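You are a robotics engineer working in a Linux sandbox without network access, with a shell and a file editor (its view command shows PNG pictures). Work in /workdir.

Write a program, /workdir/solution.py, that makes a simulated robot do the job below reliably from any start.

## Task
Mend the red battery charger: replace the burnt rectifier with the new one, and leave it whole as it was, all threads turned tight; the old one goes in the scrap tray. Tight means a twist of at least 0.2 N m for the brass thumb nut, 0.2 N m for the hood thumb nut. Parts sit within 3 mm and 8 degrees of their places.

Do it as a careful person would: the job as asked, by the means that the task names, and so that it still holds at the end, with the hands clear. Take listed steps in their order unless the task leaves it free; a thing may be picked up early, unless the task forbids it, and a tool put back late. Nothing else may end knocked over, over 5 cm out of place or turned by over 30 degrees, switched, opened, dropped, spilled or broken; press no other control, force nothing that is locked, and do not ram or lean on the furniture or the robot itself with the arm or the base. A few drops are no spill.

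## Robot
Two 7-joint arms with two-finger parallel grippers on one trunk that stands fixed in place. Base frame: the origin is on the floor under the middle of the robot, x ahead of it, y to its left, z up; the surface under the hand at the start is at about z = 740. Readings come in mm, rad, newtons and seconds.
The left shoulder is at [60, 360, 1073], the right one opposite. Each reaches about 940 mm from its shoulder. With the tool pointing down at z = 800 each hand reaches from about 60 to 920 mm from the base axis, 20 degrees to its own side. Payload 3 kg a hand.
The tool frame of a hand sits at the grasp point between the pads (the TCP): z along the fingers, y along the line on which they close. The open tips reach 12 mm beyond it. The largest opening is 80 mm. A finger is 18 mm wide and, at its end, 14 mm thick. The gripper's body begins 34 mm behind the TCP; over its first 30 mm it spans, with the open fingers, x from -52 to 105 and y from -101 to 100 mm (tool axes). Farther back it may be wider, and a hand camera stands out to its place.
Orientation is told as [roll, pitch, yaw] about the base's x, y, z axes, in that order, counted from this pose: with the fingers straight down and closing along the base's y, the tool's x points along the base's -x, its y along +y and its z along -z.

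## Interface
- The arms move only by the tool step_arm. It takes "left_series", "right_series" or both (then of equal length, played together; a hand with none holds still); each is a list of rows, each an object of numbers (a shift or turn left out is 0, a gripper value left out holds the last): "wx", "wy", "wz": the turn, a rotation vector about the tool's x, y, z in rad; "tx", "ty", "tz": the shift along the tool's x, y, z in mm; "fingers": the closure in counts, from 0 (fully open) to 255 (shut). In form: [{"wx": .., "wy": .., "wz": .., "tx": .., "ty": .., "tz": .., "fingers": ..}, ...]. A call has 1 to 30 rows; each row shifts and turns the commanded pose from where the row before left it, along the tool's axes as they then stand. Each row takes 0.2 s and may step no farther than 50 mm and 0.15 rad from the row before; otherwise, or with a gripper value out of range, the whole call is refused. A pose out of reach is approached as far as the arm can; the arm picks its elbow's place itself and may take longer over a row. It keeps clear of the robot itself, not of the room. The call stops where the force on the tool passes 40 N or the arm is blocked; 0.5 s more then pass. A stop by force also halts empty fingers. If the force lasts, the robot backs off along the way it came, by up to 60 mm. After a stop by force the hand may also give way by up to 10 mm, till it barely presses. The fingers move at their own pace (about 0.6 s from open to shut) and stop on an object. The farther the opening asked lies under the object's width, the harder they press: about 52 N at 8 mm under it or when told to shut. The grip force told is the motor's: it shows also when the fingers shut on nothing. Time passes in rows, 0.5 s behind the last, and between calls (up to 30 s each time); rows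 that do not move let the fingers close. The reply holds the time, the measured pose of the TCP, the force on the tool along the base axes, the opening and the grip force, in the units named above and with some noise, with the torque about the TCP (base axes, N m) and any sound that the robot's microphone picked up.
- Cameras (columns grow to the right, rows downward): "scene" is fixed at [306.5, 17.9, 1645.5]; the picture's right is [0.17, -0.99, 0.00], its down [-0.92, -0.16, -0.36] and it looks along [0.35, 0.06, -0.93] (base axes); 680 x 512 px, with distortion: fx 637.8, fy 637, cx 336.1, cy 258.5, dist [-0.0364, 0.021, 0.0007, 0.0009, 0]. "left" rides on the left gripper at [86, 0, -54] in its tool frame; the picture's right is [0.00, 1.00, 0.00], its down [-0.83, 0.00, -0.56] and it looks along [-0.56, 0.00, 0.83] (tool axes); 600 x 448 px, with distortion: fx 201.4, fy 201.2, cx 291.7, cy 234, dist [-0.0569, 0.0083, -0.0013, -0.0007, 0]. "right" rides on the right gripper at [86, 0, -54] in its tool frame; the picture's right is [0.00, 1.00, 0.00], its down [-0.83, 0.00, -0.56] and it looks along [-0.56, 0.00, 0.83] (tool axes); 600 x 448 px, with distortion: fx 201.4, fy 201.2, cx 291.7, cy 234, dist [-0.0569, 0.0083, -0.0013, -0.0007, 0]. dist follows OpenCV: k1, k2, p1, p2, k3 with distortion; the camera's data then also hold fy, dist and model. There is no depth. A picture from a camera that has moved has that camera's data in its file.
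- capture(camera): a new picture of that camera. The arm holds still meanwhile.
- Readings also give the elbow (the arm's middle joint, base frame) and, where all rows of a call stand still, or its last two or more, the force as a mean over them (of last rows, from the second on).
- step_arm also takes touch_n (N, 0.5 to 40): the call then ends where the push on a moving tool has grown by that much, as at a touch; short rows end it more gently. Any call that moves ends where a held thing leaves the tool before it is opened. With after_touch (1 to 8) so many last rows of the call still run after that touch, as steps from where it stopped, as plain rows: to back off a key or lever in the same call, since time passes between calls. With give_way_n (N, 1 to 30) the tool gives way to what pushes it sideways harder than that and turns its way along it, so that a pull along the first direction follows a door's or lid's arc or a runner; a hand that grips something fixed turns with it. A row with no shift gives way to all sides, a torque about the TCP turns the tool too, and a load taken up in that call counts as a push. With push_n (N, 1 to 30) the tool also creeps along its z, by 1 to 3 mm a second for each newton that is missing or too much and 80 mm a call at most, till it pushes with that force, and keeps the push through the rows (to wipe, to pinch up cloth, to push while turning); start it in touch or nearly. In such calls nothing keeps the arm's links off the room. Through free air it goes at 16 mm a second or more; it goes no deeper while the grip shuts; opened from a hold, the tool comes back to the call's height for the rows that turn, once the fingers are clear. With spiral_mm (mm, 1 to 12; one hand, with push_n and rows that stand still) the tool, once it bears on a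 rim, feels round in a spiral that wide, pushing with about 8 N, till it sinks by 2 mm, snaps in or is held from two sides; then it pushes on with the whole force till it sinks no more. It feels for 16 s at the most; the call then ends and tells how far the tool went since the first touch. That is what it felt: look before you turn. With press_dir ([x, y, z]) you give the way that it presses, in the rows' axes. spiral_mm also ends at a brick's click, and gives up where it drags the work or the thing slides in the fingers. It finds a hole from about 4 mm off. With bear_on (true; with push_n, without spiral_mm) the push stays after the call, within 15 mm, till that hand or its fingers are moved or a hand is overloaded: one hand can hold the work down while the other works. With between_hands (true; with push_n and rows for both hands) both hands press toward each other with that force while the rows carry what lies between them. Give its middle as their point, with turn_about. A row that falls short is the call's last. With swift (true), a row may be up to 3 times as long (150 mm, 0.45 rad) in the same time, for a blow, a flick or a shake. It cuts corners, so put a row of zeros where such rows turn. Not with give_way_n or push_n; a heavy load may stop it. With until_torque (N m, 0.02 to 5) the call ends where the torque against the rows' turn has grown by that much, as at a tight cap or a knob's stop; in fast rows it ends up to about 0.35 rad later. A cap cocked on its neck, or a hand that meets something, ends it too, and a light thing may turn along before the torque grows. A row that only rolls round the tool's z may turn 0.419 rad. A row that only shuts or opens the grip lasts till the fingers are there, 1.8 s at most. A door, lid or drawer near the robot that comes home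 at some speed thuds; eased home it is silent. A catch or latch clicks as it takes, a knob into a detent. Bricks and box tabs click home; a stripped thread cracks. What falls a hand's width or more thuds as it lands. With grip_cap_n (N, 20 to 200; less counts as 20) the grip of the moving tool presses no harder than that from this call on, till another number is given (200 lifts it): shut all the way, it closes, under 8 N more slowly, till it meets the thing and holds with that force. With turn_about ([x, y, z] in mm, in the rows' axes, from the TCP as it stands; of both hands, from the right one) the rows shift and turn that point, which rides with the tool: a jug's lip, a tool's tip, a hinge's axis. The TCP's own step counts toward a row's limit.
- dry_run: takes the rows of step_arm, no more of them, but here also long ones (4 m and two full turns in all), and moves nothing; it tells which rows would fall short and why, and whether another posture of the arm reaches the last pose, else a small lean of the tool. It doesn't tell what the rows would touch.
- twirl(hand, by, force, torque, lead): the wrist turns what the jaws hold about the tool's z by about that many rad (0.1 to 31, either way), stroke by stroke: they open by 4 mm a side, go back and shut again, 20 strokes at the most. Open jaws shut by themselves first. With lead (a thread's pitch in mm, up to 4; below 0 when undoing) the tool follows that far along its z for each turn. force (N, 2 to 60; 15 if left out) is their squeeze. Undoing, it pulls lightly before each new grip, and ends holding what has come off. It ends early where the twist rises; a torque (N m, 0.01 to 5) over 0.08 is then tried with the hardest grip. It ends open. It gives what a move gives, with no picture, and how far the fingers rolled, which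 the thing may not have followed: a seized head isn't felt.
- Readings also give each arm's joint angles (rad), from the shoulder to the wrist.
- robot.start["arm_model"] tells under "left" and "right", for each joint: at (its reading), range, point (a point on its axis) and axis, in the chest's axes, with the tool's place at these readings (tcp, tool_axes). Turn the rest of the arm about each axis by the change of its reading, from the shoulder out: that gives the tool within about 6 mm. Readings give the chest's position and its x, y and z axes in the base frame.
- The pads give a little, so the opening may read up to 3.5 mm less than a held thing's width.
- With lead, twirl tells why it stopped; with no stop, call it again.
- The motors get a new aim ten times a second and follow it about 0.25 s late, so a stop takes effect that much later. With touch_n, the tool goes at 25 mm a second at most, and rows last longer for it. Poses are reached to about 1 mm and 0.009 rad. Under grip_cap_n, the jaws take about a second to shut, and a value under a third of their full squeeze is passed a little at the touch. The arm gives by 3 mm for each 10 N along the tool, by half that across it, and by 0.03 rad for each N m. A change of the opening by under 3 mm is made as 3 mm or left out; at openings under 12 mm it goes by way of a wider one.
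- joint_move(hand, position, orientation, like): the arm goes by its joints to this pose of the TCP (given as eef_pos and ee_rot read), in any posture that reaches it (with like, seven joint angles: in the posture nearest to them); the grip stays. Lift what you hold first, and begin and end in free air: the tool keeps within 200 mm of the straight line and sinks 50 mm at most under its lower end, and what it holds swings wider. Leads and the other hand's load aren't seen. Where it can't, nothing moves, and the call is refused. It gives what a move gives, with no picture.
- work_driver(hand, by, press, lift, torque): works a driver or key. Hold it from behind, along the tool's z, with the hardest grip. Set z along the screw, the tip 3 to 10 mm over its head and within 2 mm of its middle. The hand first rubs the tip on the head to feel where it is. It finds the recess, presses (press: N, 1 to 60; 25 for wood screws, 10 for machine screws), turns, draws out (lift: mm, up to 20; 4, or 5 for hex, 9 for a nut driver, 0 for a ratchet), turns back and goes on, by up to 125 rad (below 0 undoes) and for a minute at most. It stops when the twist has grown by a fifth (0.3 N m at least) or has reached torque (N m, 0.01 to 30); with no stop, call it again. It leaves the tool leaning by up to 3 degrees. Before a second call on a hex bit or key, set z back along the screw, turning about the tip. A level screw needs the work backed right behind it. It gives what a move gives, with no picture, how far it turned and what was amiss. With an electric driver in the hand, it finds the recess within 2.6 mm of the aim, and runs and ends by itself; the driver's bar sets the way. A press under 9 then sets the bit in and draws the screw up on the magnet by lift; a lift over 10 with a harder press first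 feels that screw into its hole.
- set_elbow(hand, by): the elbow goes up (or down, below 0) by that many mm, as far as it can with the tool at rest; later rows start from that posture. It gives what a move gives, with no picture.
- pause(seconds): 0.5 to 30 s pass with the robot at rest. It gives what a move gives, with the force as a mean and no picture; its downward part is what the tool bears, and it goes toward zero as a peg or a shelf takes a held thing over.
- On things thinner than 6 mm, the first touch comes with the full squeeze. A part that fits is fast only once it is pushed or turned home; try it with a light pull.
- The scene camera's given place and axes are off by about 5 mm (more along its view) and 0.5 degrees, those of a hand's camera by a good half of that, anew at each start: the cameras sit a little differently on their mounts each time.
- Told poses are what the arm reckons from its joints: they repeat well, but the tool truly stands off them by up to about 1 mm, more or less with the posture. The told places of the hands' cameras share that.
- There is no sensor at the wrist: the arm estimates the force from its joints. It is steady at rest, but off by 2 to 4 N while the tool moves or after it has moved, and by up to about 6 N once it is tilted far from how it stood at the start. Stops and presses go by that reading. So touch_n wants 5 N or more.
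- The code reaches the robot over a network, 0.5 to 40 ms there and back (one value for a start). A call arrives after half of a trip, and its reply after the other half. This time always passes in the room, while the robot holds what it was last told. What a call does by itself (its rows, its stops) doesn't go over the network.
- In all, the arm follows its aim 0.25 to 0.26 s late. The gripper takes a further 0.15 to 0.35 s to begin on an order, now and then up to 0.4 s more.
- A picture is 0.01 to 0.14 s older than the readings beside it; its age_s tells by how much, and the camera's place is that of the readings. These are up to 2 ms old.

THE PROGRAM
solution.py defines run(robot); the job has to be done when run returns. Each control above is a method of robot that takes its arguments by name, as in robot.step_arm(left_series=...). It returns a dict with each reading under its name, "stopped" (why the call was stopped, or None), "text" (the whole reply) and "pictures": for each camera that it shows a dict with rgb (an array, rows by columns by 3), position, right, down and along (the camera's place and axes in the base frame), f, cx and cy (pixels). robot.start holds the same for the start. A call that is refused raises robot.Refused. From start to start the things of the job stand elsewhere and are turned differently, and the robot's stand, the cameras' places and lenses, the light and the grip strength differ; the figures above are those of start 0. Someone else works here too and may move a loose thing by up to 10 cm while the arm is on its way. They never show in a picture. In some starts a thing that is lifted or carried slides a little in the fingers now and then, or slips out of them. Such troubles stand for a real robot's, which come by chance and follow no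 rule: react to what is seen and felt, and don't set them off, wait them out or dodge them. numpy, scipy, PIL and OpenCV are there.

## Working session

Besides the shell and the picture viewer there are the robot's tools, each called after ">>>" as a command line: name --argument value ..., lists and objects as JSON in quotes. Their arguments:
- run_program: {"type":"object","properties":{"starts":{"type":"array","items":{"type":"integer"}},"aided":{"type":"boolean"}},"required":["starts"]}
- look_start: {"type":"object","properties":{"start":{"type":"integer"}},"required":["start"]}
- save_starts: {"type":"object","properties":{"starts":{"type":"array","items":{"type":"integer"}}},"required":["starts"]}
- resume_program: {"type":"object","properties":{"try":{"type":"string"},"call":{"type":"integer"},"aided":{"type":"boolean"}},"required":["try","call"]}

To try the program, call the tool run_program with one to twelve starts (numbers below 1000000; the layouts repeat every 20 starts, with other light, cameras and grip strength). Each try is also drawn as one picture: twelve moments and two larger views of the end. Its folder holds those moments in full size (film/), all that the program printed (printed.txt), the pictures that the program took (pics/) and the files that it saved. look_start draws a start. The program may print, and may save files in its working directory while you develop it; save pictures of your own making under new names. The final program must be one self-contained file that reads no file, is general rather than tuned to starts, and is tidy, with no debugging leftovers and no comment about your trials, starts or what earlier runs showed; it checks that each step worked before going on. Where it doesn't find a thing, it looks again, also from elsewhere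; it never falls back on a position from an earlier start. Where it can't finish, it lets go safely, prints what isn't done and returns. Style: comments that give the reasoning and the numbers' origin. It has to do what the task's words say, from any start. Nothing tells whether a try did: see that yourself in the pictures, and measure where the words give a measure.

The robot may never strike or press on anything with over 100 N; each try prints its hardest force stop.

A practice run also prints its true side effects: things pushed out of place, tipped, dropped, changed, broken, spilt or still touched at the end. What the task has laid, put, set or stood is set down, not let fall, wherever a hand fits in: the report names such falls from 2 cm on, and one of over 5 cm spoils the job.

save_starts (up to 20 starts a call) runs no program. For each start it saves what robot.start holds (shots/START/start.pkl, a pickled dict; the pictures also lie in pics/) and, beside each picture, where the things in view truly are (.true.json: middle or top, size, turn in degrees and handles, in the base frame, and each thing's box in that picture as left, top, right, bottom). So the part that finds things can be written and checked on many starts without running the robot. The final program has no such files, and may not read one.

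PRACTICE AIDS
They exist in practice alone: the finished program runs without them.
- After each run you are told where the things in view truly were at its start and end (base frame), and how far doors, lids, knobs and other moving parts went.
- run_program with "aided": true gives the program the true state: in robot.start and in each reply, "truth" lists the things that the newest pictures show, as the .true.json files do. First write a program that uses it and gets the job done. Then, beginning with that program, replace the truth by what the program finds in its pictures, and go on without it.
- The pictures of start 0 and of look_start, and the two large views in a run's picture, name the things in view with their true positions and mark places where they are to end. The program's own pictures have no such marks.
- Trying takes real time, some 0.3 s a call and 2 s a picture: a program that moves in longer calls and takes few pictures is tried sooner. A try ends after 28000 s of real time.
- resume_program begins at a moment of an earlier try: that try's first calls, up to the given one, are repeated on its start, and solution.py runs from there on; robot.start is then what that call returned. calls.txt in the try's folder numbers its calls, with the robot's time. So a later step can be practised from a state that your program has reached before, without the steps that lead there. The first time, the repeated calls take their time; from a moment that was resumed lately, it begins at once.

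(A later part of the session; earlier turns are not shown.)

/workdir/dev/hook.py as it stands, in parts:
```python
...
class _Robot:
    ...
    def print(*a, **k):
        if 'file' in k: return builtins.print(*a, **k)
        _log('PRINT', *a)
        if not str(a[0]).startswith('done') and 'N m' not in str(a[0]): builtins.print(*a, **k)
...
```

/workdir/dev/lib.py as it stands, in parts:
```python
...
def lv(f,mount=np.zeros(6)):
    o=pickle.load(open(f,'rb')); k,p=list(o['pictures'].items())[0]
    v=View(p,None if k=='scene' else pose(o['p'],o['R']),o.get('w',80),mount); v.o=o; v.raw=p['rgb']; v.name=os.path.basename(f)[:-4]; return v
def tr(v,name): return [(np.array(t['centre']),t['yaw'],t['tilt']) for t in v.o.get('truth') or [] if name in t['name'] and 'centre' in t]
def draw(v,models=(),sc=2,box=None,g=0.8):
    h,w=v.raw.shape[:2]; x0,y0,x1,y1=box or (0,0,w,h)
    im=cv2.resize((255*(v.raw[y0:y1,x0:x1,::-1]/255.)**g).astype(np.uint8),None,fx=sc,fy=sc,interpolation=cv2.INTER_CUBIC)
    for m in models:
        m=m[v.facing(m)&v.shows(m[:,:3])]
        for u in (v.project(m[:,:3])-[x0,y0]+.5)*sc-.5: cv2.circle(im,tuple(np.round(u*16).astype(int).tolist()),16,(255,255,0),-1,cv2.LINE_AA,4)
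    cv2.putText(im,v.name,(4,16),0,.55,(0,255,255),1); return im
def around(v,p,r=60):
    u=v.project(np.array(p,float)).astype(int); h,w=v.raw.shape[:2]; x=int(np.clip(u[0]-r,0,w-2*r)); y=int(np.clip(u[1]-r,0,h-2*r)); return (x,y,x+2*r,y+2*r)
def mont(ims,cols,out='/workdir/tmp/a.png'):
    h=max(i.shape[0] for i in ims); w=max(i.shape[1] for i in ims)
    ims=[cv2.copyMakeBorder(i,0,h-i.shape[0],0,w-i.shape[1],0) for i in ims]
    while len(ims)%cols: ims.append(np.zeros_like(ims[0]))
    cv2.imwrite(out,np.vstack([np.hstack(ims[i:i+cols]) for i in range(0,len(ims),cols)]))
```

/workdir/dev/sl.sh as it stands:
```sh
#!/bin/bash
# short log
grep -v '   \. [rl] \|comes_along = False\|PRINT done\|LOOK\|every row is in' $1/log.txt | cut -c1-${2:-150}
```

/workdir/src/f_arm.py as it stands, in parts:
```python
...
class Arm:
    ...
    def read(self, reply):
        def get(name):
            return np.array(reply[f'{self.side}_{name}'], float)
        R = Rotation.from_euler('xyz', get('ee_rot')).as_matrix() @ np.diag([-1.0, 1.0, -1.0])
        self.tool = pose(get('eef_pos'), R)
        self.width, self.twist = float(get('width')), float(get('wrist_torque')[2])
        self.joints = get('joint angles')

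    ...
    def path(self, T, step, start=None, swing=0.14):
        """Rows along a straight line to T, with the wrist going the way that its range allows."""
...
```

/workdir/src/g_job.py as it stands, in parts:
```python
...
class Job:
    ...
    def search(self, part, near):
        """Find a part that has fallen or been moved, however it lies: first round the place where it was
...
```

>>> run_program --starts '[44,46,54,55,56,57,58,59,60,61,62,65]' --aided true

```text
start 44: the program ran to its end; ended at 785 s after 518 calls; force stops 0; side effects: none; picture: runs/025_start44/film.png
truly, at the start (base frame, mm): new rectifier middle [673.0, -65.0, 762.0], turned -90.0 degrees; charger hood middle [623.0, 120.0, 816.0], turned -90.0 degrees; hood thumb nut middle [581.0, 190.0, 846.0], turned -90.0 degrees; hood thumb nut middle [665.0, 50.0, 846.0], turned -90.0 degrees; scrap top [571.0, -65.0, 753.0], turned -90.0 degrees; lead plate pack middle [588.0, -208.0, 803.0], turned -90.0 degrees; lead plate pack middle [588.0, -270.0, 803.0], turned -90.0 degrees; lead plate pack middle [588.0, -332.0, 803.0], turned -90.0 degrees; lead plate pack middle [708.0, -208.0, 803.0], turned -90.0 degrees; lead plate pack middle [708.0, -270.0, 803.0], turned -90.0 degrees; charger chassis middle [617.0, 120.0, 801.0], turned -90.0 degrees; lead plate pack middle [708.0, -332.0, 803.0], turned -90.0 degrees; plate stand middle [648.0, -270.0, 751.0], turned -90.0 degrees; scrap tray middle [571.0, -65.0, 759.0], turned -90.0 degrees; repair board middle [623.0, 100.0, 750.0], turned -90.0 degrees
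truly, at the end (base frame, mm): new rectifier middle [622.0, 84.0, 790.0], turned -89.0 degrees; heat sink middle [511.0, 12.0, 757.0], turned -86.0 degrees; charger hood middle [344.0, 160.0, 797.0], turned -90.0 degrees; brass thumb nut middle [473.0, 41.0, 747.0], turned 80.0 degrees; hood thumb nut middle [463.0, 191.0, 747.0], turned 77.0 degrees; hood thumb nut middle [403.0, 32.0, 747.0], turned 159.0 degrees; burnt rectifier middle [572.0, -64.0, 763.0], turned -45.0 degrees; scrap top [571.0, -65.0, 753.0], turned -90.0 degrees; six-cell battery case middle [608.0, -535.0, 786.0], turned -90.0 degrees; lead plate pack middle [588.0, -332.0, 803.0], turned -90.0 degrees; folded blue t-shirt middle [691.0, 528.0, 769.0], turned -89.0 degrees; lead link middle [568.0, -711.0, 751.0], turned 0.0 degrees; lead plate pack middle [588.0, -270.0, 803.0], turned -90.0 degrees; folded blue t-shirt middle [698.0, 531.0, 749.0], turned -91.0 degrees; lead link middle [568.0, -754.0, 751.0], turned 0.0 degrees
the hood nut slipped out of the fingers
the hood nut slipped out of the fingers
the heat sink slipped out of the fingers
the heat sink slipped out of the fingers
stopped: the heat sink was not found
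not done: put back the heat sink; screw the brass nut tight; put back the hood; screw a hood nut tight; screw a hood nut tight; see that the burnt rectifier is still in the tray
steps done 12 real 900 s

start 46: the program ran to its end; ended at 1623 s after 1105 calls; force stops 1, the hardest at 40 N; side effects: none; picture: runs/025_start46/film.png
truly, at the start (base frame, mm): new rectifier middle [673.0, -115.0, 762.0], turned -90.0 degrees; charger hood middle [623.0, 70.0, 816.0], turned -90.0 degrees; hood thumb nut middle [581.0, 140.0, 846.0], turned -90.0 degrees; hood thumb nut middle [665.0, 0.0, 846.0], turned -90.0 degrees; scrap top [571.0, -115.0, 753.0], turned -90.0 degrees; lead plate pack middle [588.0, -258.0, 803.0], turned -90.0 degrees; lead plate pack middle [588.0, -320.0, 803.0], turned -90.0 degrees; charger chassis middle [617.0, 70.0, 801.0], turned -90.0 degrees; lead plate pack middle [708.0, -258.0, 803.0], turned -90.0 degrees; lead plate pack middle [588.0, -382.0, 803.0], turned -90.0 degrees; lead plate pack middle [708.0, -320.0, 803.0], turned -90.0 degrees; lead plate pack middle [708.0, -382.0, 803.0], turned -90.0 degrees; plate stand middle [648.0, -320.0, 751.0], turned -90.0 degrees; repair board middle [623.0, 50.0, 750.0], turned -90.0 degrees; scrap tray middle [571.0, -115.0, 759.0], turned -90.0 degrees; folded blue t-shirt middle [691.0, 478.0, 769.0], turned -89.0 degrees
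truly, at the end (base frame, mm): charger hood middle [622.0, 69.0, 816.0], turned -90.0 degrees; hood thumb nut middle [578.0, 140.0, 846.0], turned 50.0 degrees; hood thumb nut middle [663.0, 0.0, 846.0], turned 140.0 degrees; burnt rectifier middle [571.0, -114.0, 763.0], turned -46.0 degrees; scrap top [571.0, -115.0, 753.0], turned -90.0 degrees; lead plate pack middle [588.0, -382.0, 803.0], turned -90.0 degrees; six-cell battery case middle [608.0, -585.0, 786.0], turned -90.0 degrees; lead plate pack middle [588.0, -320.0, 803.0], turned -90.0 degrees; folded blue t-shirt middle [691.0, 478.0, 769.0], turned -89.0 degrees; lead plate pack middle [588.0, -258.0, 803.0], turned -90.0 degrees; folded blue t-shirt middle [698.0, 481.0, 749.0], turned -91.0 degrees; lead plate pack middle [708.0, -382.0, 803.0], turned -90.0 degrees; lead link middle [568.0, -761.0, 751.0], turned 0.0 degrees; plate stand middle [648.0, -320.0, 751.0], turned -90.0 degrees
the hood nut slipped out of the fingers
the hood nut slipped out of the fingers
the hood slipped out of the fingers
the hood slipped out of the fingers
the burnt rectifier slipped out of the fingers
the burnt rectifier slipped out of the fingers
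the new rectifier slipped out of the fingers
the brass nut slipped out of the fingers
the hood slipped out of the fingers
steps done 18 real 1788 s

start 54: the program ran to its end; ended at 1262 s after 756 calls; force stops 0; side effects: none; picture: runs/025_start54/film.png
truly, at the start (base frame, mm): new rectifier middle [673.0, -115.0, 762.0], turned -90.0 degrees; charger hood middle [623.0, 70.0, 816.0], turned -90.0 degrees; hood thumb nut middle [581.0, 140.0, 846.0], turned -90.0 degrees; hood thumb nut middle [665.0, 0.0, 846.0], turned -90.0 degrees; scrap top [571.0, -115.0, 753.0], turned -90.0 degrees; lead plate pack middle [588.0, -258.0, 803.0], turned -90.0 degrees; lead plate pack middle [588.0, -320.0, 803.0], turned -90.0 degrees; lead plate pack middle [588.0, -382.0, 803.0], turned -90.0 degrees; scrap tray middle [571.0, -115.0, 759.0], turned -90.0 degrees; lead plate pack middle [708.0, -258.0, 803.0], turned -90.0 degrees; lead plate pack middle [708.0, -320.0, 803.0], turned -90.0 degrees; plate stand middle [648.0, -320.0, 751.0], turned -90.0 degrees; charger chassis middle [617.0, 70.0, 801.0], turned -90.0 degrees; lead plate pack middle [708.0, -382.0, 803.0], turned -90.0 degrees; folded blue t-shirt middle [691.0, 478.0, 769.0], turned -89.0 degrees; folded blue t-shirt middle [698.0, 481.0, 749.0], turned -91.0 degrees
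truly, at the end (base frame, mm): charger hood middle [623.0, 72.0, 816.0], turned -89.0 degrees; hood thumb nut middle [580.0, 142.0, 846.0], turned -82.0 degrees; hood thumb nut middle [665.0, 2.0, 846.0], turned 32.0 degrees; burnt rectifier middle [571.0, -113.0, 763.0], turned -45.0 degrees; scrap top [570.0, -114.0, 753.0], turned -90.0 degrees; lead plate pack middle [588.0, -382.0, 803.0], turned -90.0 degrees; six-cell battery case middle [608.0, -585.0, 786.0], turned -90.0 degrees; lead plate pack middle [588.0, -320.0, 803.0], turned -90.0 degrees; folded blue t-shirt middle [691.0, 478.0, 769.0], turned -89.0 degrees; lead plate pack middle [588.0, -258.0, 803.0], turned -90.0 degrees; folded blue t-shirt middle [698.0, 481.0, 749.0], turned -91.0 degrees; lead plate pack middle [708.0, -382.0, 803.0], turned -90.0 degrees; lead link middle [568.0, -761.0, 751.0], turned 0.0 degrees; plate stand middle [648.0, -320.0, 751.0], turned -90.0 degrees
the hood nut slipped out of the fingers
the hood slipped out of the fingers
the hood nut slipped out of the fingers
steps done 18 real 1512 s

start 55: the program ran to its end; ended at 1011 s after 568 calls; force stops 0; side effects: none; picture: runs/025_start55/film.png
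truly, at the start (base frame, mm): new rectifier middle [673.0, -165.0, 762.0], turned -90.0 degrees; charger hood middle [623.0, 20.0, 816.0], turned -90.0 degrees; hood thumb nut middle [581.0, 90.0, 846.0], turned -90.0 degrees; hood thumb nut middle [665.0, -50.0, 846.0], turned -90.0 degrees; scrap top [571.0, -165.0, 753.0], turned -90.0 degrees; folded blue t-shirt middle [692.0, 428.0, 769.0], turned -89.0 degrees; charger chassis middle [617.0, 20.0, 801.0], turned -90.0 degrees; lead plate pack middle [588.0, -308.0, 803.0], turned -90.0 degrees; folded blue t-shirt middle [699.0, 431.0, 749.0], turned -91.0 degrees; lead plate pack middle [588.0, -370.0, 803.0], turned -90.0 degrees; lead plate pack middle [588.0, -432.0, 803.0], turned -90.0 degrees; scrap tray middle [571.0, -165.0, 759.0], turned -90.0 degrees; repair board middle [623.0, 0.0, 750.0], turned -90.0 degrees; lead plate pack middle [708.0, -308.0, 803.0], turned -90.0 degrees; lead plate pack middle [708.0, -370.0, 803.0], turned -90.0 degrees; plate stand middle [648.0, -370.0, 751.0], turned -90.0 degrees
truly, at the end (base frame, mm): new rectifier middle [622.0, -17.0, 790.0], turned -90.0 degrees; charger hood middle [622.0, 18.0, 816.0], turned -90.0 degrees; hood thumb nut middle [580.0, 88.0, 846.0], turned -137.0 degrees; hood thumb nut middle [663.0, -52.0, 846.0], turned 138.0 degrees; burnt rectifier middle [571.0, -165.0, 763.0], turned -135.0 degrees; scrap top [570.0, -166.0, 753.0], turned -90.0 degrees; lead plate pack middle [588.0, -432.0, 803.0], turned -90.0 degrees; lead plate pack middle [588.0, -370.0, 803.0], turned -90.0 degrees; six-cell battery case middle [608.0, -635.0, 786.0], turned -90.0 degrees; lead plate pack middle [588.0, -308.0, 803.0], turned -90.0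 degrees; lead plate pack middle [708.0, -432.0, 803.0], turned -90.0 degrees; folded blue t-shirt middle [692.0, 428.0, 769.0], turned -89.0 degrees; plate stand middle [648.0, -370.0, 751.0], turned -90.0 degrees; lead plate pack middle [708.0, -370.0, 803.0], turned -90.0 degrees; folded blue t-shirt middle [699.0, 431.0, 749.0], turned -91.0 degrees
the heat sink slipped out of the fingers
steps done 18 real 1344 s

start 56: the program ran to its end; ended at 1202 s after 724 calls; force stops 0; side effects: none; picture: runs/025_start56/film.png
truly, at the start (base frame, mm): new rectifier middle [673.0, -165.0, 762.0], turned -90.0 degrees; charger hood middle [623.0, 20.0, 816.0], turned -90.0 degrees; hood thumb nut middle [581.0, 90.0, 846.0], turned -90.0 degrees; hood thumb nut middle [665.0, -50.0, 846.0], turned -90.0 degrees; scrap top [571.0, -165.0, 753.0], turned -90.0 degrees; lead plate pack middle [588.0, -308.0, 803.0], turned -90.0 degrees; lead plate pack middle [588.0, -370.0, 803.0], turned -90.0 degrees; scrap tray middle [571.0, -165.0, 759.0], turned -90.0 degrees; lead plate pack middle [708.0, -308.0, 803.0], turned -90.0 degrees; lead plate pack middle [588.0, -432.0, 803.0], turned -90.0 degrees; lead plate pack middle [708.0, -370.0, 803.0], turned -90.0 degrees; plate stand middle [648.0, -370.0, 751.0], turned -90.0 degrees; lead plate pack middle [708.0, -432.0, 803.0], turned -90.0 degrees; charger chassis middle [617.0, 20.0, 801.0], turned -90.0 degrees; repair board middle [623.0, 0.0, 750.0], turned -90.0 degrees; folded blue t-shirt middle [692.0, 428.0, 769.0], turned -89.0 degrees
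truly, at the end (base frame, mm): new rectifier middle [620.0, -17.0, 790.0], turned -90.0 degrees; charger hood middle [621.0, 19.0, 816.0], turned -90.0 degrees; hood thumb nut middle [579.0, 89.0, 846.0], turned 58.0 degrees; hood thumb nut middle [662.0, -51.0, 846.0], turned 124.0 degrees; burnt rectifier middle [566.0, -165.0, 763.0], turned -136.0 degrees; scrap top [570.0, -165.0, 753.0], turned -90.0 degrees; lead plate pack middle [588.0, -432.0, 803.0], turned -90.0 degrees; lead plate pack middle [588.0, -370.0, 803.0], turned -90.0 degrees; six-cell battery case middle [608.0, -635.0, 786.0], turned -90.0 degrees; lead plate pack middle [588.0, -308.0, 803.0], turned -90.0 degrees; folded blue t-shirt middle [692.0, 428.0, 769.0], turned -89.0 degrees; lead plate pack middle [708.0, -432.0, 803.0], turned -90.0 degrees; plate stand middle [648.0, -370.0, 751.0], turned -90.0 degrees; folded blue t-shirt middle [699.0, 431.0, 749.0], turned -91.0 degrees; lead plate pack middle [708.0, -370.0, 803.0], turned -90.0 degrees
the hood slipped out of the fingers
the brass nut slipped out of the fingers
the burnt rectifier slipped out of the fingers
the new rectifier slipped out of the fingers
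the hood nut slipped out of the fingers
steps done 18 real 1517 s

start 57: the program ran to its end; ended at 579 s after 348 calls; force stops 0; side effects: ch knob0 on the floor; picture: runs/025_start57/film.png
truly, at the start (base frame, mm): new rectifier middle [673.0, -115.0, 762.0], turned -90.0 degrees; charger hood middle [623.0, 70.0, 816.0], turned -90.0 degrees; hood thumb nut middle [581.0, 140.0, 846.0], turned -90.0 degrees; hood thumb nut middle [665.0, 0.0, 846.0], turned -90.0 degrees; scrap top [571.0, -115.0, 753.0], turned -90.0 degrees; charger chassis middle [617.0, 70.0, 801.0], turned -90.0 degrees; lead plate pack middle [588.0, -258.0, 803.0], turned -90.0 degrees; lead plate pack middle [708.0, -258.0, 803.0], turned -90.0 degrees; lead plate pack middle [588.0, -320.0, 803.0], turned -90.0 degrees; lead plate pack middle [708.0, -320.0, 803.0], turned -90.0 degrees; repair board middle [623.0, 50.0, 750.0], turned -90.0 degrees; lead plate pack middle [588.0, -382.0, 803.0], turned -90.0 degrees; scrap tray middle [571.0, -115.0, 759.0], turned -90.0 degrees; lead plate pack middle [708.0, -382.0, 803.0], turned -90.0 degrees; plate stand middle [648.0, -320.0, 751.0], turned -90.0 degrees; folded blue t-shirt middle [691.0, 478.0, 769.0], turned -89.0 degrees
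truly, at the end (base frame, mm): new rectifier middle [673.0, -115.0, 762.0], turned -90.0 degrees; heat sink middle [622.0, 34.0, 810.0], turned -91.0 degrees; charger hood middle [362.0, 20.0, 797.0], turned -91.0 degrees; hood thumb nut middle [37.0, 413.0, 12.0], turned -29.0 degrees; hood thumb nut middle [461.0, -42.0, 747.0], turned -126.0 degrees; burnt rectifier middle [622.0, 34.0, 790.0], turned -91.0 degrees; scrap top [571.0, -115.0, 753.0], turned -90.0 degrees; lead plate pack middle [588.0, -382.0, 803.0], turned -90.0 degrees; six-cell battery case middle [608.0, -585.0, 786.0], turned -90.0 degrees; lead plate pack middle [588.0, -320.0, 803.0], turned -90.0 degrees; folded blue t-shirt middle [691.0, 478.0, 769.0], turned -89.0 degrees; lead plate pack middle [588.0, -258.0, 803.0], turned -90.0 degrees; folded blue t-shirt middle [698.0, 481.0, 749.0], turned -91.0 degrees; lead plate pack middle [708.0, -382.0, 803.0], turned -90.0 degrees; lead link middle [568.0, -761.0, 751.0], turned 0.0 degrees; plate stand middle [648.0, -320.0, 751.0], turned -90.0 degrees
the hood nut slipped out of the fingers
the brass nut slipped out of the fingers
the brass nut slipped out of the fingers
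stopped: the brass nut was not found
not done: lay the brass nut aside; take off the heat sink; scrap the burnt rectifier; plug in the new rectifier; put back the heat sink; screw the brass nut tight; put back the hood; screw a hood nut tight; screw a hood nut tight; see that the burnt rectifier is still in the tray
steps done 8 real 724 s

start 58: the program ran to its end; ended at 579 s after 353 calls; force stops 0; side effects: none; picture: runs/025_start58/film.png
truly, at the start (base frame, mm): new rectifier middle [723.0, -65.0, 762.0], turned -90.0 degrees; charger hood middle [673.0, 120.0, 816.0], turned -90.0 degrees; hood thumb nut middle [631.0, 190.0, 846.0], turned -90.0 degrees; hood thumb nut middle [715.0, 50.0, 846.0], turned -90.0 degrees; scrap top [621.0, -65.0, 753.0], turned -90.0 degrees; lead plate pack middle [638.0, -208.0, 803.0], turned -90.0 degrees; lead plate pack middle [758.0, -208.0, 803.0], turned -90.0 degrees; lead plate pack middle [638.0, -270.0, 803.0], turned -90.0 degrees; lead plate pack middle [758.0, -270.0, 803.0], turned -90.0 degrees; folded blue t-shirt middle [742.0, 528.0, 769.0], turned -89.0 degrees; scrap tray middle [621.0, -65.0, 759.0], turned -90.0 degrees; lead plate pack middle [638.0, -332.0, 803.0], turned -90.0 degrees; folded blue t-shirt middle [749.0, 531.0, 749.0], turned -91.0 degrees; lead plate pack middle [758.0, -332.0, 803.0], turned -90.0 degrees; plate stand middle [698.0, -270.0, 751.0], turned -90.0 degrees; charger chassis middle [667.0, 120.0, 801.0], turned -90.0 degrees
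truly, at the end (base frame, mm): new rectifier middle [724.0, -66.0, 762.0], turned -90.0 degrees; heat sink middle [628.0, 163.0, 777.0], turned -95.0 degrees; charger hood middle [403.0, 122.0, 797.0], turned -90.0 degrees; brass thumb nut middle [522.0, -71.0, 747.0], turned -97.0 degrees; hood thumb nut middle [513.0, 189.0, 747.0], turned 90.0 degrees; hood thumb nut middle [513.0, 39.0, 747.0], turned 4.0 degrees; burnt rectifier middle [673.0, 83.0, 790.0], turned -90.0 degrees; scrap top [622.0, -66.0, 753.0], turned -90.0 degrees; six-cell battery case middle [658.0, -535.0, 786.0], turned -90.0 degrees; lead plate pack middle [638.0, -332.0, 803.0], turned -90.0 degrees; lead link middle [618.0, -711.0, 751.0], turned 0.0 degrees; lead plate pack middle [638.0, -270.0, 803.0], turned -90.0 degrees; folded blue t-shirt middle [742.0, 528.0, 769.0], turned -89.0 degrees
the hood slipped out of the fingers
the heat sink slipped out of the fingers
stopped: the heat sink lies where the fingers cannot get at it
not done: take off the heat sink; scrap the burnt rectifier; plug in the new rectifier; put back the heat sink; screw the brass nut tight; put back the hood; screw a hood nut tight; screw a hood nut tight; see that the burnt rectifier is still in the tray
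steps done 9 real 725 s

start 59: the program ran to its end; ended at 895 s after 602 calls; force stops 0; side effects: none; picture: runs/025_start59/film.png
truly, at the start (base frame, mm): new rectifier middle [673.0, -115.0, 762.0], turned -90.0 degrees; charger hood middle [623.0, 70.0, 816.0], turned -90.0 degrees; hood thumb nut middle [581.0, 140.0, 846.0], turned -90.0 degrees; hood thumb nut middle [665.0, 0.0, 846.0], turned -90.0 degrees; scrap top [571.0, -115.0, 753.0], turned -90.0 degrees; lead plate pack middle [588.0, -258.0, 803.0], turned -90.0 degrees; lead plate pack middle [588.0, -320.0, 803.0], turned -90.0 degrees; scrap tray middle [571.0, -115.0, 759.0], turned -90.0 degrees; lead plate pack middle [588.0, -382.0, 803.0], turned -90.0 degrees; lead plate pack middle [708.0, -258.0, 803.0], turned -90.0 degrees; charger chassis middle [617.0, 70.0, 801.0], turned -90.0 degrees; plate stand middle [648.0, -320.0, 751.0], turned -90.0 degrees; lead plate pack middle [708.0, -320.0, 803.0], turned -90.0 degrees; lead plate pack middle [708.0, -382.0, 803.0], turned -90.0 degrees; repair board middle [623.0, 50.0, 750.0], turned -90.0 degrees
truly, at the end (base frame, mm): new rectifier middle [623.0, 36.0, 790.0], turned -89.0 degrees; heat sink middle [623.0, 36.0, 810.0], turned -119.0 degrees; charger hood middle [353.0, 71.0, 797.0], turned -90.0 degrees; brass thumb nut middle [664.0, 114.0, 768.0], turned 156.0 degrees; hood thumb nut middle [463.0, 209.0, 747.0], turned 81.0 degrees; hood thumb nut middle [463.0, 21.0, 747.0], turned 78.0 degrees; burnt rectifier middle [572.0, -115.0, 763.0], turned -45.0 degrees; scrap top [573.0, -114.0, 753.0], turned -91.0 degrees; lead plate pack middle [588.0, -382.0, 803.0], turned -90.0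 degrees; six-cell battery case middle [608.0, -585.0, 786.0], turned -90.0 degrees; lead plate pack middle [588.0, -320.0, 803.0], turned -90.0 degrees; folded blue t-shirt middle [691.0, 478.0, 769.0], turned -89.0 degrees; lead plate pack middle [588.0, -258.0, 803.0], turned -90.0 degrees; folded blue t-shirt middle [698.0, 481.0, 749.0], turned -91.0 degrees; lead plate pack middle [708.0, -382.0, 803.0], turned -90.0 degrees; lead link middle [568.0, -761.0, 751.0], turned 0.0 degrees
the hood nut slipped out of the fingers
the brass nut slipped out of the fingers
the heat sink slipped out of the fingers
the brass nut slipped out of the fingers
stopped: the brass nut was not found
not done: screw the brass nut tight; put back the hood; screw a hood nut tight; screw a hood nut tight; see that the burnt rectifier is still in the tray
steps done 13 real 947 s

start 60: the program ran to its end; ended at 1526 s after 1004 calls; force stops 0; side effects: none; picture: runs/025_start60/film.png
truly, at the start (base frame, mm): new rectifier middle [723.0, -65.0, 762.0], turned -90.0 degrees; charger hood middle [673.0, 120.0, 816.0], turned -90.0 degrees; hood thumb nut middle [631.0, 190.0, 846.0], turned -90.0 degrees; hood thumb nut middle [715.0, 50.0, 846.0], turned -90.0 degrees; scrap top [621.0, -65.0, 753.0], turned -90.0 degrees; lead plate pack middle [638.0, -208.0, 803.0], turned -90.0 degrees; charger chassis middle [667.0, 120.0, 801.0], turned -90.0 degrees; lead plate pack middle [638.0, -270.0, 803.0], turned -90.0 degrees; lead plate pack middle [638.0, -332.0, 803.0], turned -90.0 degrees; scrap tray middle [621.0, -65.0, 759.0], turned -90.0 degrees; repair board middle [673.0, 100.0, 750.0], turned -90.0 degrees; lead plate pack middle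 [758.0, -208.0, 803.0], turned -90.0 degrees; lead plate pack middle [758.0, -270.0, 803.0], turned -90.0 degrees; plate stand middle [698.0, -270.0, 751.0], turned -90.0 degrees; lead plate pack middle [758.0, -332.0, 803.0], turned -90.0 degrees; folded blue t-shirt middle [742.0, 528.0, 769.0], turned -89.0 degrees
truly, at the end (base frame, mm): new rectifier middle [671.0, 86.0, 790.0], turned -90.0 degrees; heat sink middle [670.0, 86.0, 810.0], turned 6.0 degrees; charger hood middle [403.0, 121.0, 797.0], turned -90.0 degrees; brass thumb nut middle [625.0, 98.0, 763.0], turned 108.0 degrees; hood thumb nut middle [511.0, 190.0, 747.0], turned 158.0 degrees; hood thumb nut middle [513.0, 9.0, 747.0], turned 167.0 degrees; burnt rectifier middle [620.0, -65.0, 763.0], turned -135.0 degrees; scrap top [620.0, -64.0, 753.0], turned -90.0 degrees; six-cell battery case middle [658.0, -535.0, 786.0], turned -90.0 degrees; lead plate pack middle [638.0, -332.0, 803.0], turned -90.0 degrees; lead link middle [618.0, -711.0, 751.0], turned 0.0 degrees; lead plate pack middle [638.0, -270.0, 803.0], turned -90.0 degrees; folded blue t-shirt middle [742.0, 528.0, 769.0], turned -89.0 degrees
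the hood nut slipped out of the fingers
the brass nut slipped out of the fingers
the brass nut slipped out of the fingers
the heat sink slipped out of the fingers
the burnt rectifier slipped out of the fingers
the new rectifier slipped out of the fingers
the new rectifier slipped out of the fingers
the heat sink slipped out of the fingers
the brass nut slipped out of the fingers
stopped: the brass nut lies where the fingers cannot get at it
not done: screw the brass nut tight; put back the hood; screw a hood nut tight; screw a hood nut tight; see that the burnt rectifier is still in the tray
steps done 13 real 1585 s

start 61: the program ran to its end; ended at 1138 s after 756 calls; force stops 0; side effects: none; picture: runs/025_start61/film.png
truly, at the start (base frame, mm): new rectifier middle [673.0, -65.0, 762.0], turned -90.0 degrees; charger hood middle [623.0, 120.0, 816.0], turned -90.0 degrees; hood thumb nut middle [581.0, 190.0, 846.0], turned -90.0 degrees; hood thumb nut middle [665.0, 50.0, 846.0], turned -90.0 degrees; scrap top [571.0, -65.0, 753.0], turned -90.0 degrees; lead plate pack middle [588.0, -208.0, 803.0], turned -90.0 degrees; scrap tray middle [571.0, -65.0, 759.0], turned -90.0 degrees; lead plate pack middle [588.0, -270.0, 803.0], turned -90.0 degrees; lead plate pack middle [708.0, -208.0, 803.0], turned -90.0 degrees; lead plate pack middle [708.0, -270.0, 803.0], turned -90.0 degrees; lead plate pack middle [588.0, -332.0, 803.0], turned -90.0 degrees; charger chassis middle [617.0, 120.0, 801.0], turned -90.0 degrees; plate stand middle [648.0, -270.0, 751.0], turned -90.0 degrees; lead plate pack middle [708.0, -332.0, 803.0], turned -90.0 degrees; repair board middle [623.0, 100.0, 750.0], turned -90.0 degrees; folded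 blue t-shirt middle [691.0, 528.0, 769.0], turned -89.0 degrees
truly, at the end (base frame, mm): charger hood middle [611.0, 132.0, 816.0], turned -88.0 degrees; hood thumb nut middle [567.0, 200.0, 851.0], turned 170.0 degrees; hood thumb nut middle [474.0, 50.0, 747.0], turned 164.0 degrees; burnt rectifier middle [570.0, -63.0, 763.0], turned -44.0 degrees; scrap top [570.0, -63.0, 753.0], turned -90.0 degrees; six-cell battery case middle [608.0, -535.0, 786.0], turned -90.0 degrees; lead plate pack middle [588.0, -332.0, 803.0], turned -90.0 degrees; folded blue t-shirt middle [691.0, 528.0, 769.0], turned -89.0 degrees; lead link middle [568.0, -711.0, 751.0], turned 0.0 degrees; lead plate pack middle [588.0, -270.0, 803.0], turned -90.0 degrees; folded blue t-shirt middle [698.0, 531.0, 749.0], turned -91.0 degrees; lead link middle [568.0, -754.0, 751.0], turned 0.0 degrees; lead plate pack middle [708.0, -332.0, 803.0], turned -90.0 degrees
the hood nut slipped out of the fingers
the hood nut slipped out of the fingers
the brass nut slipped out of the fingers
the heat sink slipped out of the fingers
the hood slipped out of the fingers
the hood nut slipped out of the fingers
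the hood nut slipped out of the fingers
stopped: the hood nut was not found
not done: screw a hood nut tight; screw a hood nut tight; see that the burnt rectifier is still in the tray
steps done 15 real 1285 s

start 62: the program ran to its end; ended at 209 s after 132 calls; force stops 0; side effects: none; picture: runs/025_start62/film.png
truly, at the start (base frame, mm): new rectifier middle [723.0, -65.0, 762.0], turned -90.0 degrees; charger hood middle [673.0, 120.0, 816.0], turned -90.0 degrees; hood thumb nut middle [631.0, 190.0, 846.0], turned -90.0 degrees; hood thumb nut middle [715.0, 50.0, 846.0], turned -90.0 degrees; scrap top [621.0, -65.0, 753.0], turned -90.0 degrees; lead plate pack middle [638.0, -208.0, 803.0], turned -90.0 degrees; lead plate pack middle [638.0, -270.0, 803.0], turned -90.0 degrees; lead plate pack middle [758.0, -208.0, 803.0], turned -90.0 degrees; scrap tray middle [621.0, -65.0, 759.0], turned -90.0 degrees; lead plate pack middle [638.0, -332.0, 803.0], turned -90.0 degrees; lead plate pack middle [758.0, -270.0, 803.0], turned -90.0 degrees; plate stand middle [698.0, -270.0, 751.0], turned -90.0 degrees; lead plate pack middle [758.0, -332.0, 803.0], turned -90.0 degrees; charger chassis middle [667.0, 120.0, 801.0], turned -90.0 degrees; repair board middle [673.0, 100.0, 750.0], turned -90.0 degrees; folded blue t-shirt middle [742.0, 528.0, 769.0], turned -89.0 degrees
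truly, at the end (base frame, mm): new rectifier middle [723.0, -65.0, 762.0], turned -90.0 degrees; charger hood middle [673.0, 120.0, 816.0], turned -90.0 degrees; hood thumb nut middle [597.0, 187.0, 756.0], turned -89.0 degrees; hood thumb nut middle [715.0, 50.0, 846.0], turned -90.0 degrees; scrap top [621.0, -65.0, 753.0], turned -90.0 degrees; six-cell battery case middle [658.0, -535.0, 786.0], turned -90.0 degrees; lead plate pack middle [638.0, -332.0, 803.0], turned -90.0 degrees; lead link middle [618.0, -711.0, 751.0], turned 0.0 degrees; lead plate pack middle [638.0, -270.0, 803.0], turned -90.0 degrees; folded blue t-shirt middle [742.0, 528.0, 769.0], turned -89.0 degrees
the hood nut slipped out of the fingers
the hood nut slipped out of the fingers
stopped: the hood nut lies where the fingers cannot get at it
not done: lay that nut aside; undo a hood nut; lay that nut aside; lift off the hood; look inside; undo the brass nut; lay the brass nut aside; take off the heat sink; scrap the burnt rectifier; plug in the new rectifier; put back the heat sink; screw the brass nut tight; put back the hood; screw a hood nut tight; screw a hood nut tight; see that the burnt rectifier is still in the tray
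steps done 2 real 230 s

start 65: the program ran to its end; ended at 554 s after 353 calls; force stops 0; side effects: none; picture: runs/025_start65/film.png
truly, at the start (base frame, mm): new rectifier middle [773.0, -15.0, 762.0], turned -90.0 degrees; charger hood middle [723.0, 170.0, 816.0], turned -90.0 degrees; hood thumb nut middle [681.0, 240.0, 846.0], turned -90.0 degrees; hood thumb nut middle [765.0, 100.0, 846.0], turned -90.0 degrees; scrap top [671.0, -15.0, 753.0], turned -90.0 degrees; lead plate pack middle [688.0, -158.0, 803.0], turned -90.0 degrees; scrap tray middle [671.0, -15.0, 759.0], turned -90.0 degrees; charger chassis middle [717.0, 170.0, 801.0], turned -90.0 degrees; lead plate pack middle [688.0, -220.0, 803.0], turned -90.0 degrees; repair board middle [723.0, 150.0, 750.0], turned -90.0 degrees
truly, at the end (base frame, mm): new rectifier middle [773.0, -14.0, 762.0], turned -90.0 degrees; heat sink middle [722.0, 135.0, 810.0], turned -90.0 degrees; charger hood middle [386.0, 150.0, 792.0], turned -101.0 degrees; brass thumb nut middle [722.0, 135.0, 827.0], turned -90.0 degrees; hood thumb nut middle [482.0, 211.0, 747.0], turned -68.0 degrees; hood thumb nut middle [563.0, 90.0, 747.0], turned -12.0 degrees; burnt rectifier middle [722.0, 135.0, 790.0], turned -90.0 degrees; scrap top [671.0, -14.0, 753.0], turned -90.0 degrees; six-cell battery case middle [708.0, -485.0, 786.0], turned -90.0 degrees; lead link middle [668.0, -661.0, 751.0], turned 0.0 degrees
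the hood nut slipped out of the fingers
the hood nut slipped out of the fingers
the hood slipped out of the fingers
stopped: the hood lies where the fingers cannot get at it
not done: lift off the hood; look inside; undo the brass nut; lay the brass nut aside; take off the heat sink; scrap the burnt rectifier; plug in the new rectifier; put back the heat sink; screw the brass nut tight; put back the hood; screw a hood nut tight; screw a hood nut tight; see that the burnt rectifier is still in the tray
steps done 5 real 601 s
```

```bash
cd /workdir && cat > dev/drops.py <<'E'
import sys,re,glob
for f in sorted(glob.glob(sys.argv[1]+'*/log.txt')):
    L=open(f).read().split('\n')
    for i,l in enumerate(L):
        if 'slipped' in l:
            inj=L[i-1] if 'INJECT' in L[i-1] else ''
            step=[x for x in L[:i] if '=== STEP' in x][-1].split()[-1]
            rest=L[i+1:]; end=next((k for k,x in enumerate(rest) if '=== STEP' in x or 'slipped' in x),len(rest)); rest=rest[:end]
            locs=[x for x in rest if '< locate' in x]
            best=max(locs[:4],key=lambda x:float(re.search(r', ([\d.]+)\) views',x).group(1))) if locs else ''
            m=re.search(r'\((.*)\) views',best)
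            print(f[14:16],'s'+step,l.split('the ')[1].split(' slipped')[0][:9].ljust(9),'call',l[1:5],re.sub(r'\.\d','',inj.split('rel')[-1]).ljust(18),'->',re.sub(r'\.\d\b(?!\d)','',m.group(1)) if m else None,'resc',sum('> rescue' in x for x in rest),'srch',sum('> search' in x for x in rest),'STOP' if any('stopped:' in x for x in rest) else '')
E
python dev/drops.py runs/025
```

```text
44 s4 hood nut  call  133  [-92 -96 150. ]   -> [571  34 846] y-0 t0, 0.72 resc 0 srch 1 
44 s4 hood nut  call  155  [-124  -89  150]  -> [401  29 747. ] y0 t0, 0.61 resc 1 srch 2 
44 s9 heat sink call  295  [ -0 -36 149]     -> [622  82 811. ] y-5 t0, 0.37 resc 0 srch 1 
44 s12 heat sink call  395  [-63 -81.  150]   -> [512.   12.  747] y178 t172, 0.27 resc 0 srch 1 STOP
46 s4 hood nut  call  132  [-111  -77  150]  -> [528  -5 755] y0 t0, 0.50 resc 1 srch 1 
46 s4 hood nut  call  159  [-221  -78.   121] -> [399  -9 746] y-0 t0, 0.58 resc 0 srch 1 
46 s5 hood      call  200  [-198   35  234]  -> [488  85 827] y-3 t5, 0.60 resc 0 srch 1 
46 s5 hood      call  227                    -> [481  92 826] y-4 t5, 0.59 resc 0 srch 1 
46 s10 burnt rec call  342                    -> [621  33 794] y-1 t0, 0.46 resc 0 srch 1 
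46 s10 burnt rec call  366                    -> [621  33.  794] y0 t0, 0.46 resc 0 srch 1 
46 s11 new recti call  410  [  51.  -184  126] -> [ 672 -115  766] y1 t0, 0.47 resc 0 srch 1 
46 s13 brass nut call  491  [-37 -42 149]     -> [476  -3 746] y178 t180, 0.53 resc 4 srch 5 
46 s14 hood      call  857  [  0   1 235]     -> [510 131 861. ] y-7 t28, 0.57 resc 0 srch 1 
54 s2 hood nut  call   83  [-160   69  240]  -> [495  98 746] y179 t180, 0.46 resc 2 srch 3 
54 s14 hood      call  489                    -> [422 170 820] y0 t0, 0.67 resc 0 srch 1 
54 s16 hood nut  call  603  [-159  -77  102]  -> [480  -7 746] y-180 t180, 0.46 resc 2 srch 3 
55 s9 heat sink call  218  [-158 -217  149]  -> [ 472 -210  749] y1 t0, 0.68 resc 0 srch 1 
56 s5 hood      call  152  [ -0.   -0 146]   -> [622  19 839] y0 t0, 0.68 resc 0 srch 1 
56 s8 brass nut call  226                    -> [ 476 -166  746] y-0 t0, 0.86 resc 1 srch 2 
56 s10 burnt rec call  322  [  0 -36 150. ]   -> [621 -16 794] y-0 t0, 0.64 resc 0 srch 1 
56 s11 new recti call  369  [  50 -185  126]  -> [ 672 -165  766] y0 t0, 0.66 resc 0 srch 1 
56 s16 hood nut  call  607  [-160  -77  126. ] -> [461 -60 746] y-0 t0, 0.69 resc 0 srch 1 
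57 s4 hood nut  call  129  [ 40 -70 150]     -> [664  -1 851] y-0 t0, 0.67 resc 0 srch 1 
57 s8 brass nut call  219  [-168   92  149]  -> [434 121 746] y178 t180, 0.56 resc 1 srch 1 
57 s8 brass nut call  256  [-205 -150  150]  -> None, 0.00 resc 0 srch 1 STOP
58 s5 hood      call  146  [  0   0 234]     -> [671 120 839] y0 t0, 0.70 resc 0 srch 1 
58 s9 heat sink call  249  [-70.   45 149]   -> [623.  164 776] y-91 t62, 0.25 resc 1 srch 1 STOP
59 s2 hood nut  call   78  [-160.    70.   149] -> [477 207.  746] y0 t0, 0.62 resc 0 srch 2 
59 s8 brass nut call  261  [  0.  -35 149]   -> [623.   35 831] y0 t0, 0.52 resc 0 srch 1 
59 s12 heat sink call  373  [-53 -89 149]     -> [605  18 777] y-179 t50, 0.15 resc 1 srch 2 
59 s13 brass nut call  505  [ -0 -35 150. ]   -> [670 117 766] y-97 t84, 0.22 resc 0 srch 1 STOP
60 s2 hood nut  call   82  [-43  70 150]     -> [629 190 851] y1 t0, 0.66 resc 0 srch 1 
60 s8 brass nut call  229  [ -0 -36 149]     -> [671  85 831] y-0 t0, 0.74 resc 0 srch 1 
60 s8 brass nut call  250  [ -0 -35 116]     -> [671.   85 831] y-0 t0, 0.71 resc 0 srch 1 
60 s9 heat sink call  297  [ -0 -36 149]     -> [671  85 810] y-2 t0, 0.32 resc 0 srch 1 
60 s10 burnt rec call  431  [ -50 -185  122]  -> [618 -65 767] y45 t0, 0.64 resc 0 srch 1 
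60 s11 new recti call  479  [ 10 -71 152. ]   -> [708 -22 764] y-0 t0, 0.53 resc 0 srch 1 
60 s11 new recti call  520                    -> [674  -7 765] y-90 t60, 0.29 resc 2 srch 4 
60 s12 heat sink call  825  [-78  51 150. ]   -> [393.  -81 750] y0 t0, 0.57 resc 1 srch 2 
60 s13 brass nut call  914  [ -1 -35.  130]   -> [625  98 762] y179 t180, 0.43 resc 1 srch 1 STOP
61 s2 hood nut  call   82  [-42  70 150]     -> [580 190 851] y-0 t0, 0.59 resc 0 srch 1 
61 s4 hood nut  call  159  [ 41 -69 150]     -> [665  50 851] y0 t0, 0.54 resc 0 srch 1 
61 s8 brass nut call  253  [-150 -199  149]  -> [474 -79 747] y-0 t0, 0.74 resc 0 srch 1 
61 s12 heat sink call  473  [-224 -264  125]  -> [ 406 -141  751. ] y-1 t0, 0.52 resc 0 srch 1 
61 s14 hood      call  592  [-260    2  213]  -> [361  97 821] y-7 t0, 0.74 resc 0 srch 1 
61 s15 hood nut  call  639  [-42  69 133]     -> [581 189 851] y0 t0, 0.60 resc 0 srch 1 
61 s15 hood nut  call  663                    -> [565 199 851] y76 t50, 0.19 resc 0 srch 1 STOP
62 s2 hood nut  call   80  [-159   70  150]  -> [499 186 746] y-0 t0, 0.63 resc 0 srch 1 
62 s2 hood nut  call  104  [-174   66  125]  -> [597 186 755] y-178 t180, 0.58 resc 1 srch 1 STOP
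65 s2 hood nut  call   85  [-42  69 149]     -> [680 240 851] y-0 t0, 0.76 resc 0 srch 1 
65 s2 hood nut  call  111  [-81  70.  150]   -> [502 206 746] y-0 t0, 0.65 resc 2 srch 3 
65 s5 hood      call  262  [-198  -64  234]  -> [390 157 799] y-11 t4, 0.35 resc 1 srch 2 STOP
```

```bash
cd /workdir && cat > dev/rg.sh <<'E'
#!/bin/bash
# log lines between two call numbers, shortened
awk -v a=$2 -v b=$3 '{n=substr($0,2,4)+0; if(n>=a && n<=b) print}' runs/$1/log.txt | grep -v "LOOK\|every row is in" | sed -E 's/^\[ *([0-9]+) +[0-9.]+\]/\1/; s/ q [-0-9. ]+//; s/stopped in row ([0-9]+) \([a-z]+ hand\):/r\1/; s/; the commanded.*[a-z] (\[|$)/ \1/; s/ \[-?[0-9.]+, -?[0-9.]+, (-?[0-9.]+)\] F/ y\1 F/; s/ Tz [-0-9.]+//; s/  +/ /g' | cut -c1-${4:-150}
E
chmod +x dev/rg.sh; dev/rg.sh 025_start61 652 668; grep LOOK runs/025_start61/log.txt | awk '{n=substr($0,2,4)+0; if(n>=650 && n<=668) print}' | cut -c1-200;  dev/rg.sh 025_start46 336 344;  dev/rg.sh 025_start46 360 368
```

```text
652 . l 1 [608.3, 179.5, 890.1] y2.787 F [0.1, -1.4, -0.9] w 80.0
653 < locate ([581.2 189.2 851.7] y0.4 t0.0, 0.60) views 4 1 s
653 truth hood thumb nut [581.0, 189.0, 851.0] 269.0 0
653 > take hood nut left [581.2 189.2 859. ] y-29.6 t180.0
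654 . l 1 [608.2, 179.4, 904.7] y2.785 F [-0.6, -0.5, -1.3] w 80.0
655 . l 8 [607.9, 179.2, 905.1] y-0.515 F [0.5, -1.5, -1.4] w 80.0
656 . l 1 [580.9, 188.8, 904.7] y-0.518 F [0.1, -0.6, -0.5] w 56.5
657 < recognise hood nut = ([581.1 189.1 851.7] y0.4 t0.0, 0.70) 
658 . l 4 [580.9, 188.9, 874.9] y-0.518 F [-0.4, -0.1, -0.6] w 37.5
659 . l 6 {'touch_n': 6} [580.6, 189.1, 859.5] y-0.518 F [1.0, -1.4, -1.7] w 37.5
660 . l 2 {'grip_cap_n': 25} [580.7, 189.3, 859.4] y-0.518 F [1.3, -1.2, -1.9] w 24.2
660 < close_on hood nut = True 
660 < take hood nut = True 
660 > mount hood nut
661 . l 4 {'grip_cap_n': 25} [578.9, 188.9, 874.9] y-0.518 F [1.3, -3.4, -19.7] w 23.5
662 . l 1 [580.2, 189.5, 890.6] y-0.519 F [-0.8, -0.6, -16.3] w 23.8
663 . l 1 [580.2, 189.8, 892.3] y-0.621 F [-0.7, -1.6, -0.5] w 15.0STOP r1 the held thing left the tool 
663 PRINT the hood nut slipped out of the fingers
664 . l 1 [580.1, 190.3, 892.0] y-0.621 F [-0.4, -1.3, -0.8] w 37.0
664 > search hood nut [580.5 189.6 884.6]
665 . l 5 [579.6, 189.6, 892.5] y1.164 F [1.2, -2.6, -1.0] w 37.0
666 . l 1 [568.1, 161.6, 890.5] y1.159 F [-0.7, -0.2, -1.1] w 80.0
668 . l 4 [568.5, 162.1, 890.8] y-0.405 F [0.0, -1.0, 0.4] w 80.0
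[ 650 1007.6] LOOK v0650 new 623,84,790 y0 t0 | hood 624,121,816 y1 t0 | hood nut 581,189,851 y269 t0 | hood nut 474,50,747 y254 t0 | burnt 571,-66,763 y45 t0 | chassis 617,119,801 y0 t0 | repair boar
[ 653 1009.8] LOOK v0653 new 623,84,790 y0 t0 | hood 624,121,816 y1 t0 | hood nut 581,189,851 y269 t0 | hood nut 474,50,747 y254 t0 | burnt 571,-66,763 y45 t0 | chassis 617,119,801 y0 t0 | repair boar
[ 657 1015.0] LOOK v0657 new 623,84,790 y0 t0 | hood 624,121,816 y1 t0 | hood nut 581,189,851 y269 t0 | hood nut 474,50,747 y254 t0 | burnt 571,-66,763 y45 t0 | chassis 617,119,801 y0 t0 | repair boar
[ 667 1027.3] LOOK v0667 new 613,96,790 y2 t0 | hood 611,132,816 y2 t0 | hood nut 567,200,851 y260 t0 | hood nut 474,50,747 y254 t0 | burnt 570,-63,763 y46 t0 | chassis 606,131,801 y2 t0 | repair boar
336 . l 1 [621.5, 33.5, 816.4] y-1.568 F [-0.4, 0.0, -0.7] w 43.8
337 . l 1 [621.3, 33.4, 817.5] y-1.566 F [0.1, -0.1, -1.0] w 43.8
338 . l 1 [621.3, 33.5, 817.5] y-1.566 F [0.1, -0.1, -0.9] w 43.8
339 . l 5 {'touch_n': 6} [621.3, 34.0, 804.2] y-1.566 F [-1.3, -2.6, -1.2] w 43.8
340 . l 2 {'grip_cap_n': 25} [621.4, 34.0, 804.2] y-1.566 F [-0.3, -1.8, -0.9] w 31.7
340 < close_on burnt rectifier = True 
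340 < take burnt rectifier = True 
340 > scrap burnt rectifier
341 . l 4 {'grip_cap_n': 25} [621.5, 34.3, 822.9] y-1.566 F [-0.5, -2.1, -2.1] w 31.7
342 . l 3 [621.3, 33.8, 889.6] y-1.566 F [-1.4, 0.5, -1.5] w 22.0STOP r3 the held thing left the tool 
342 PRINT the burnt rectifier slipped out of the fingers
343 . l 1 [620.8, 34.0, 889.5] y-1.564 F [-0.2, -0.6, -2.0] w 44.0
343 > search burnt rectifier [621.3 33.6 880.6]
344 . l 1 [620.8, 34.0, 890.5] y-1.564 F [-0.3, -0.2, -2.0] w 44.0
360 < recognise burnt rectifier = ([621.9 32.8 794.5] y-1.3 t0.0, 0.64) 
361 . l 4 [621.6, 32.7, 816.1] y-1.569 F [-0.4, -0.7, -0.8] w 44.0
362 . l 1 [621.6, 32.8, 816.2] y-1.569 F [-0.5, -0.7, -0.9] w 44.0
363 . l 5 {'touch_n': 6} [621.9, 33.3, 804.6] y-1.569 F [0.3, -1.4, 0.0] w 44.0
364 . l 2 {'grip_cap_n': 25} [621.9, 33.3, 804.8] y-1.569 F [0.0, -1.5, -1.3] w 31.7
364 < close_on burnt rectifier = True 
364 < take burnt rectifier = True 
364 > scrap burnt rectifier
365 . l 4 {'grip_cap_n': 25} [621.8, 32.8, 822.8] y-1.569 F [0.5, -0.8, -1.9] w 31.7
366 . l 3 [621.5, 33.2, 890.8] y-1.569 F [0.2, -1.9, -2.2] w 23.3STOP r3 the held thing left the tool 
366 PRINT the burnt rectifier slipped out of the fingers
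367 . l 1 [621.4, 33.1, 890.5] y-1.569 F [0.9, -1.8, -2.2] w 44.2
367 > search burnt rectifier [621.6 32.7 880.5]
368 . l 6 [621.5, 33.1, 891.0] y2.517 F [-0.2, -3.8, -2.1] w 44.2
```

```bash
cd /workdir && cat > tmp/t4.py <<'E'
exec(open('dev/lib.py').read())
ims=[]
for s,n,name,r in ((65,-1,'hood',150),(65,-6,'hood',150),(44,'v0399','sink',50),(58,-1,'sink',75),(59,'v0509','brass',75),(62,-1,'hood thumb',75)):
    fs=sorted(glob.glob('runs/025_start%d/v*.pkl'%s))
    f=fs[n] if isinstance(n,int) else [x for x in fs if os.path.basename(x)>=n][1]
    v=lv(f); t=tr(v,name); print(s,f,t)
    p=t[0][0] if t else (664,114,768)
    if s==62: p=(597,187,756)
    ims.append(draw(v,(),450/(2*r),around(v,p,r),.6))
mont(ims,3)
E
python tmp/t4.py; dev/sl.sh runs/025_start65 | tail -22 | cut -c1-140
```

```text
65 runs/025_start65/v0343.pkl [(array([386., 150., 792.]), -101.0, 149), (array([482., 211., 747.]), -68.0, 0), (array([563.,  90., 747.]), -12.0, 0)]
65 runs/025_start65/v0326.pkl [(array([386., 150., 792.]), -101.0, 149), (array([482., 211., 747.]), -68.0, 0), (array([563.,  90., 747.]), -12.0, 0)]
44 runs/025_start44/v0402.pkl [(array([511.,  12., 757.]), -86.0, 22)]
58 runs/025_start58/v0350.pkl [(array([628., 163., 777.]), -95.0, 90)]
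59 runs/025_start59/v0514.pkl [(array([664., 114., 768.]), 156.0, 90)]
62 runs/025_start62/v0129.pkl [(array([597., 187., 756.]), -89.0, 180), (array([715.,  50., 846.]), -90.0, 0)]
[ 287  469.1] < locate_hood ([905.7  52.6 840.2] y8.0 t26.2, 0.07) views 4 2 s
[ 287  469.1]     truth charger hood [386.0, 150.0, 792.0] -11.0 149
[ 298  479.1] < locate_hood ([390.7 157.2 799.2] y-11.2 t4.6, 0.35) views 4 2 s
[ 298  479.1]     truth charger hood [386.0, 150.0, 792.0] -11.0 149
[ 298  479.1] > take hood left [388.5 158.  828.1] y-101.1 t175.4
[ 311  498.1] < close_on hood = False 
[ 311  498.1] < take hood = False 
[ 311  498.1] > take hood left [388.5 158.  828.1] y-101.1 t175.4
[ 314  499.6] > search hood [390.7 157.2 799.2]
[ 326  511.5] < locate_hood ([388.5 147.  804.3] y-11.3 t0.0, 0.33) views 4 3 s
[ 326  511.5]     truth charger hood [386.0, 150.0, 792.0] -11.0 149
[ 337  522.0] < locate_hood ([389.6 152.9 803.7] y-11.3 t0.0, 0.35) views 4 2 s
[ 337  522.0]     truth charger hood [386.0, 150.0, 792.0] -11.0 149
[ 337  522.0] < take hood = False 
[ 337  522.0] > take hood right [389.6 152.9 832.7] y78.7 t180.0
[ 343  538.5] < recognise hood = ([390.2 153.8 803.7] y-11.1 t0.0, 0.32) 
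[ 350  547.5] < close_on hood = False 
[ 350  547.5] < take hood = False 
[ 350  547.5] > rescue hood 3
[ 350  547.5] PRINT stopped: the hood lies where the fingers cannot get at it
[ 350  547.5] PRINT not done: lift off the hood; look inside; undo the brass nut; lay the brass nut aside; take off the heat sink; scrap the
[ 353  554.0] PRINT steps done 5 real 601 s
```

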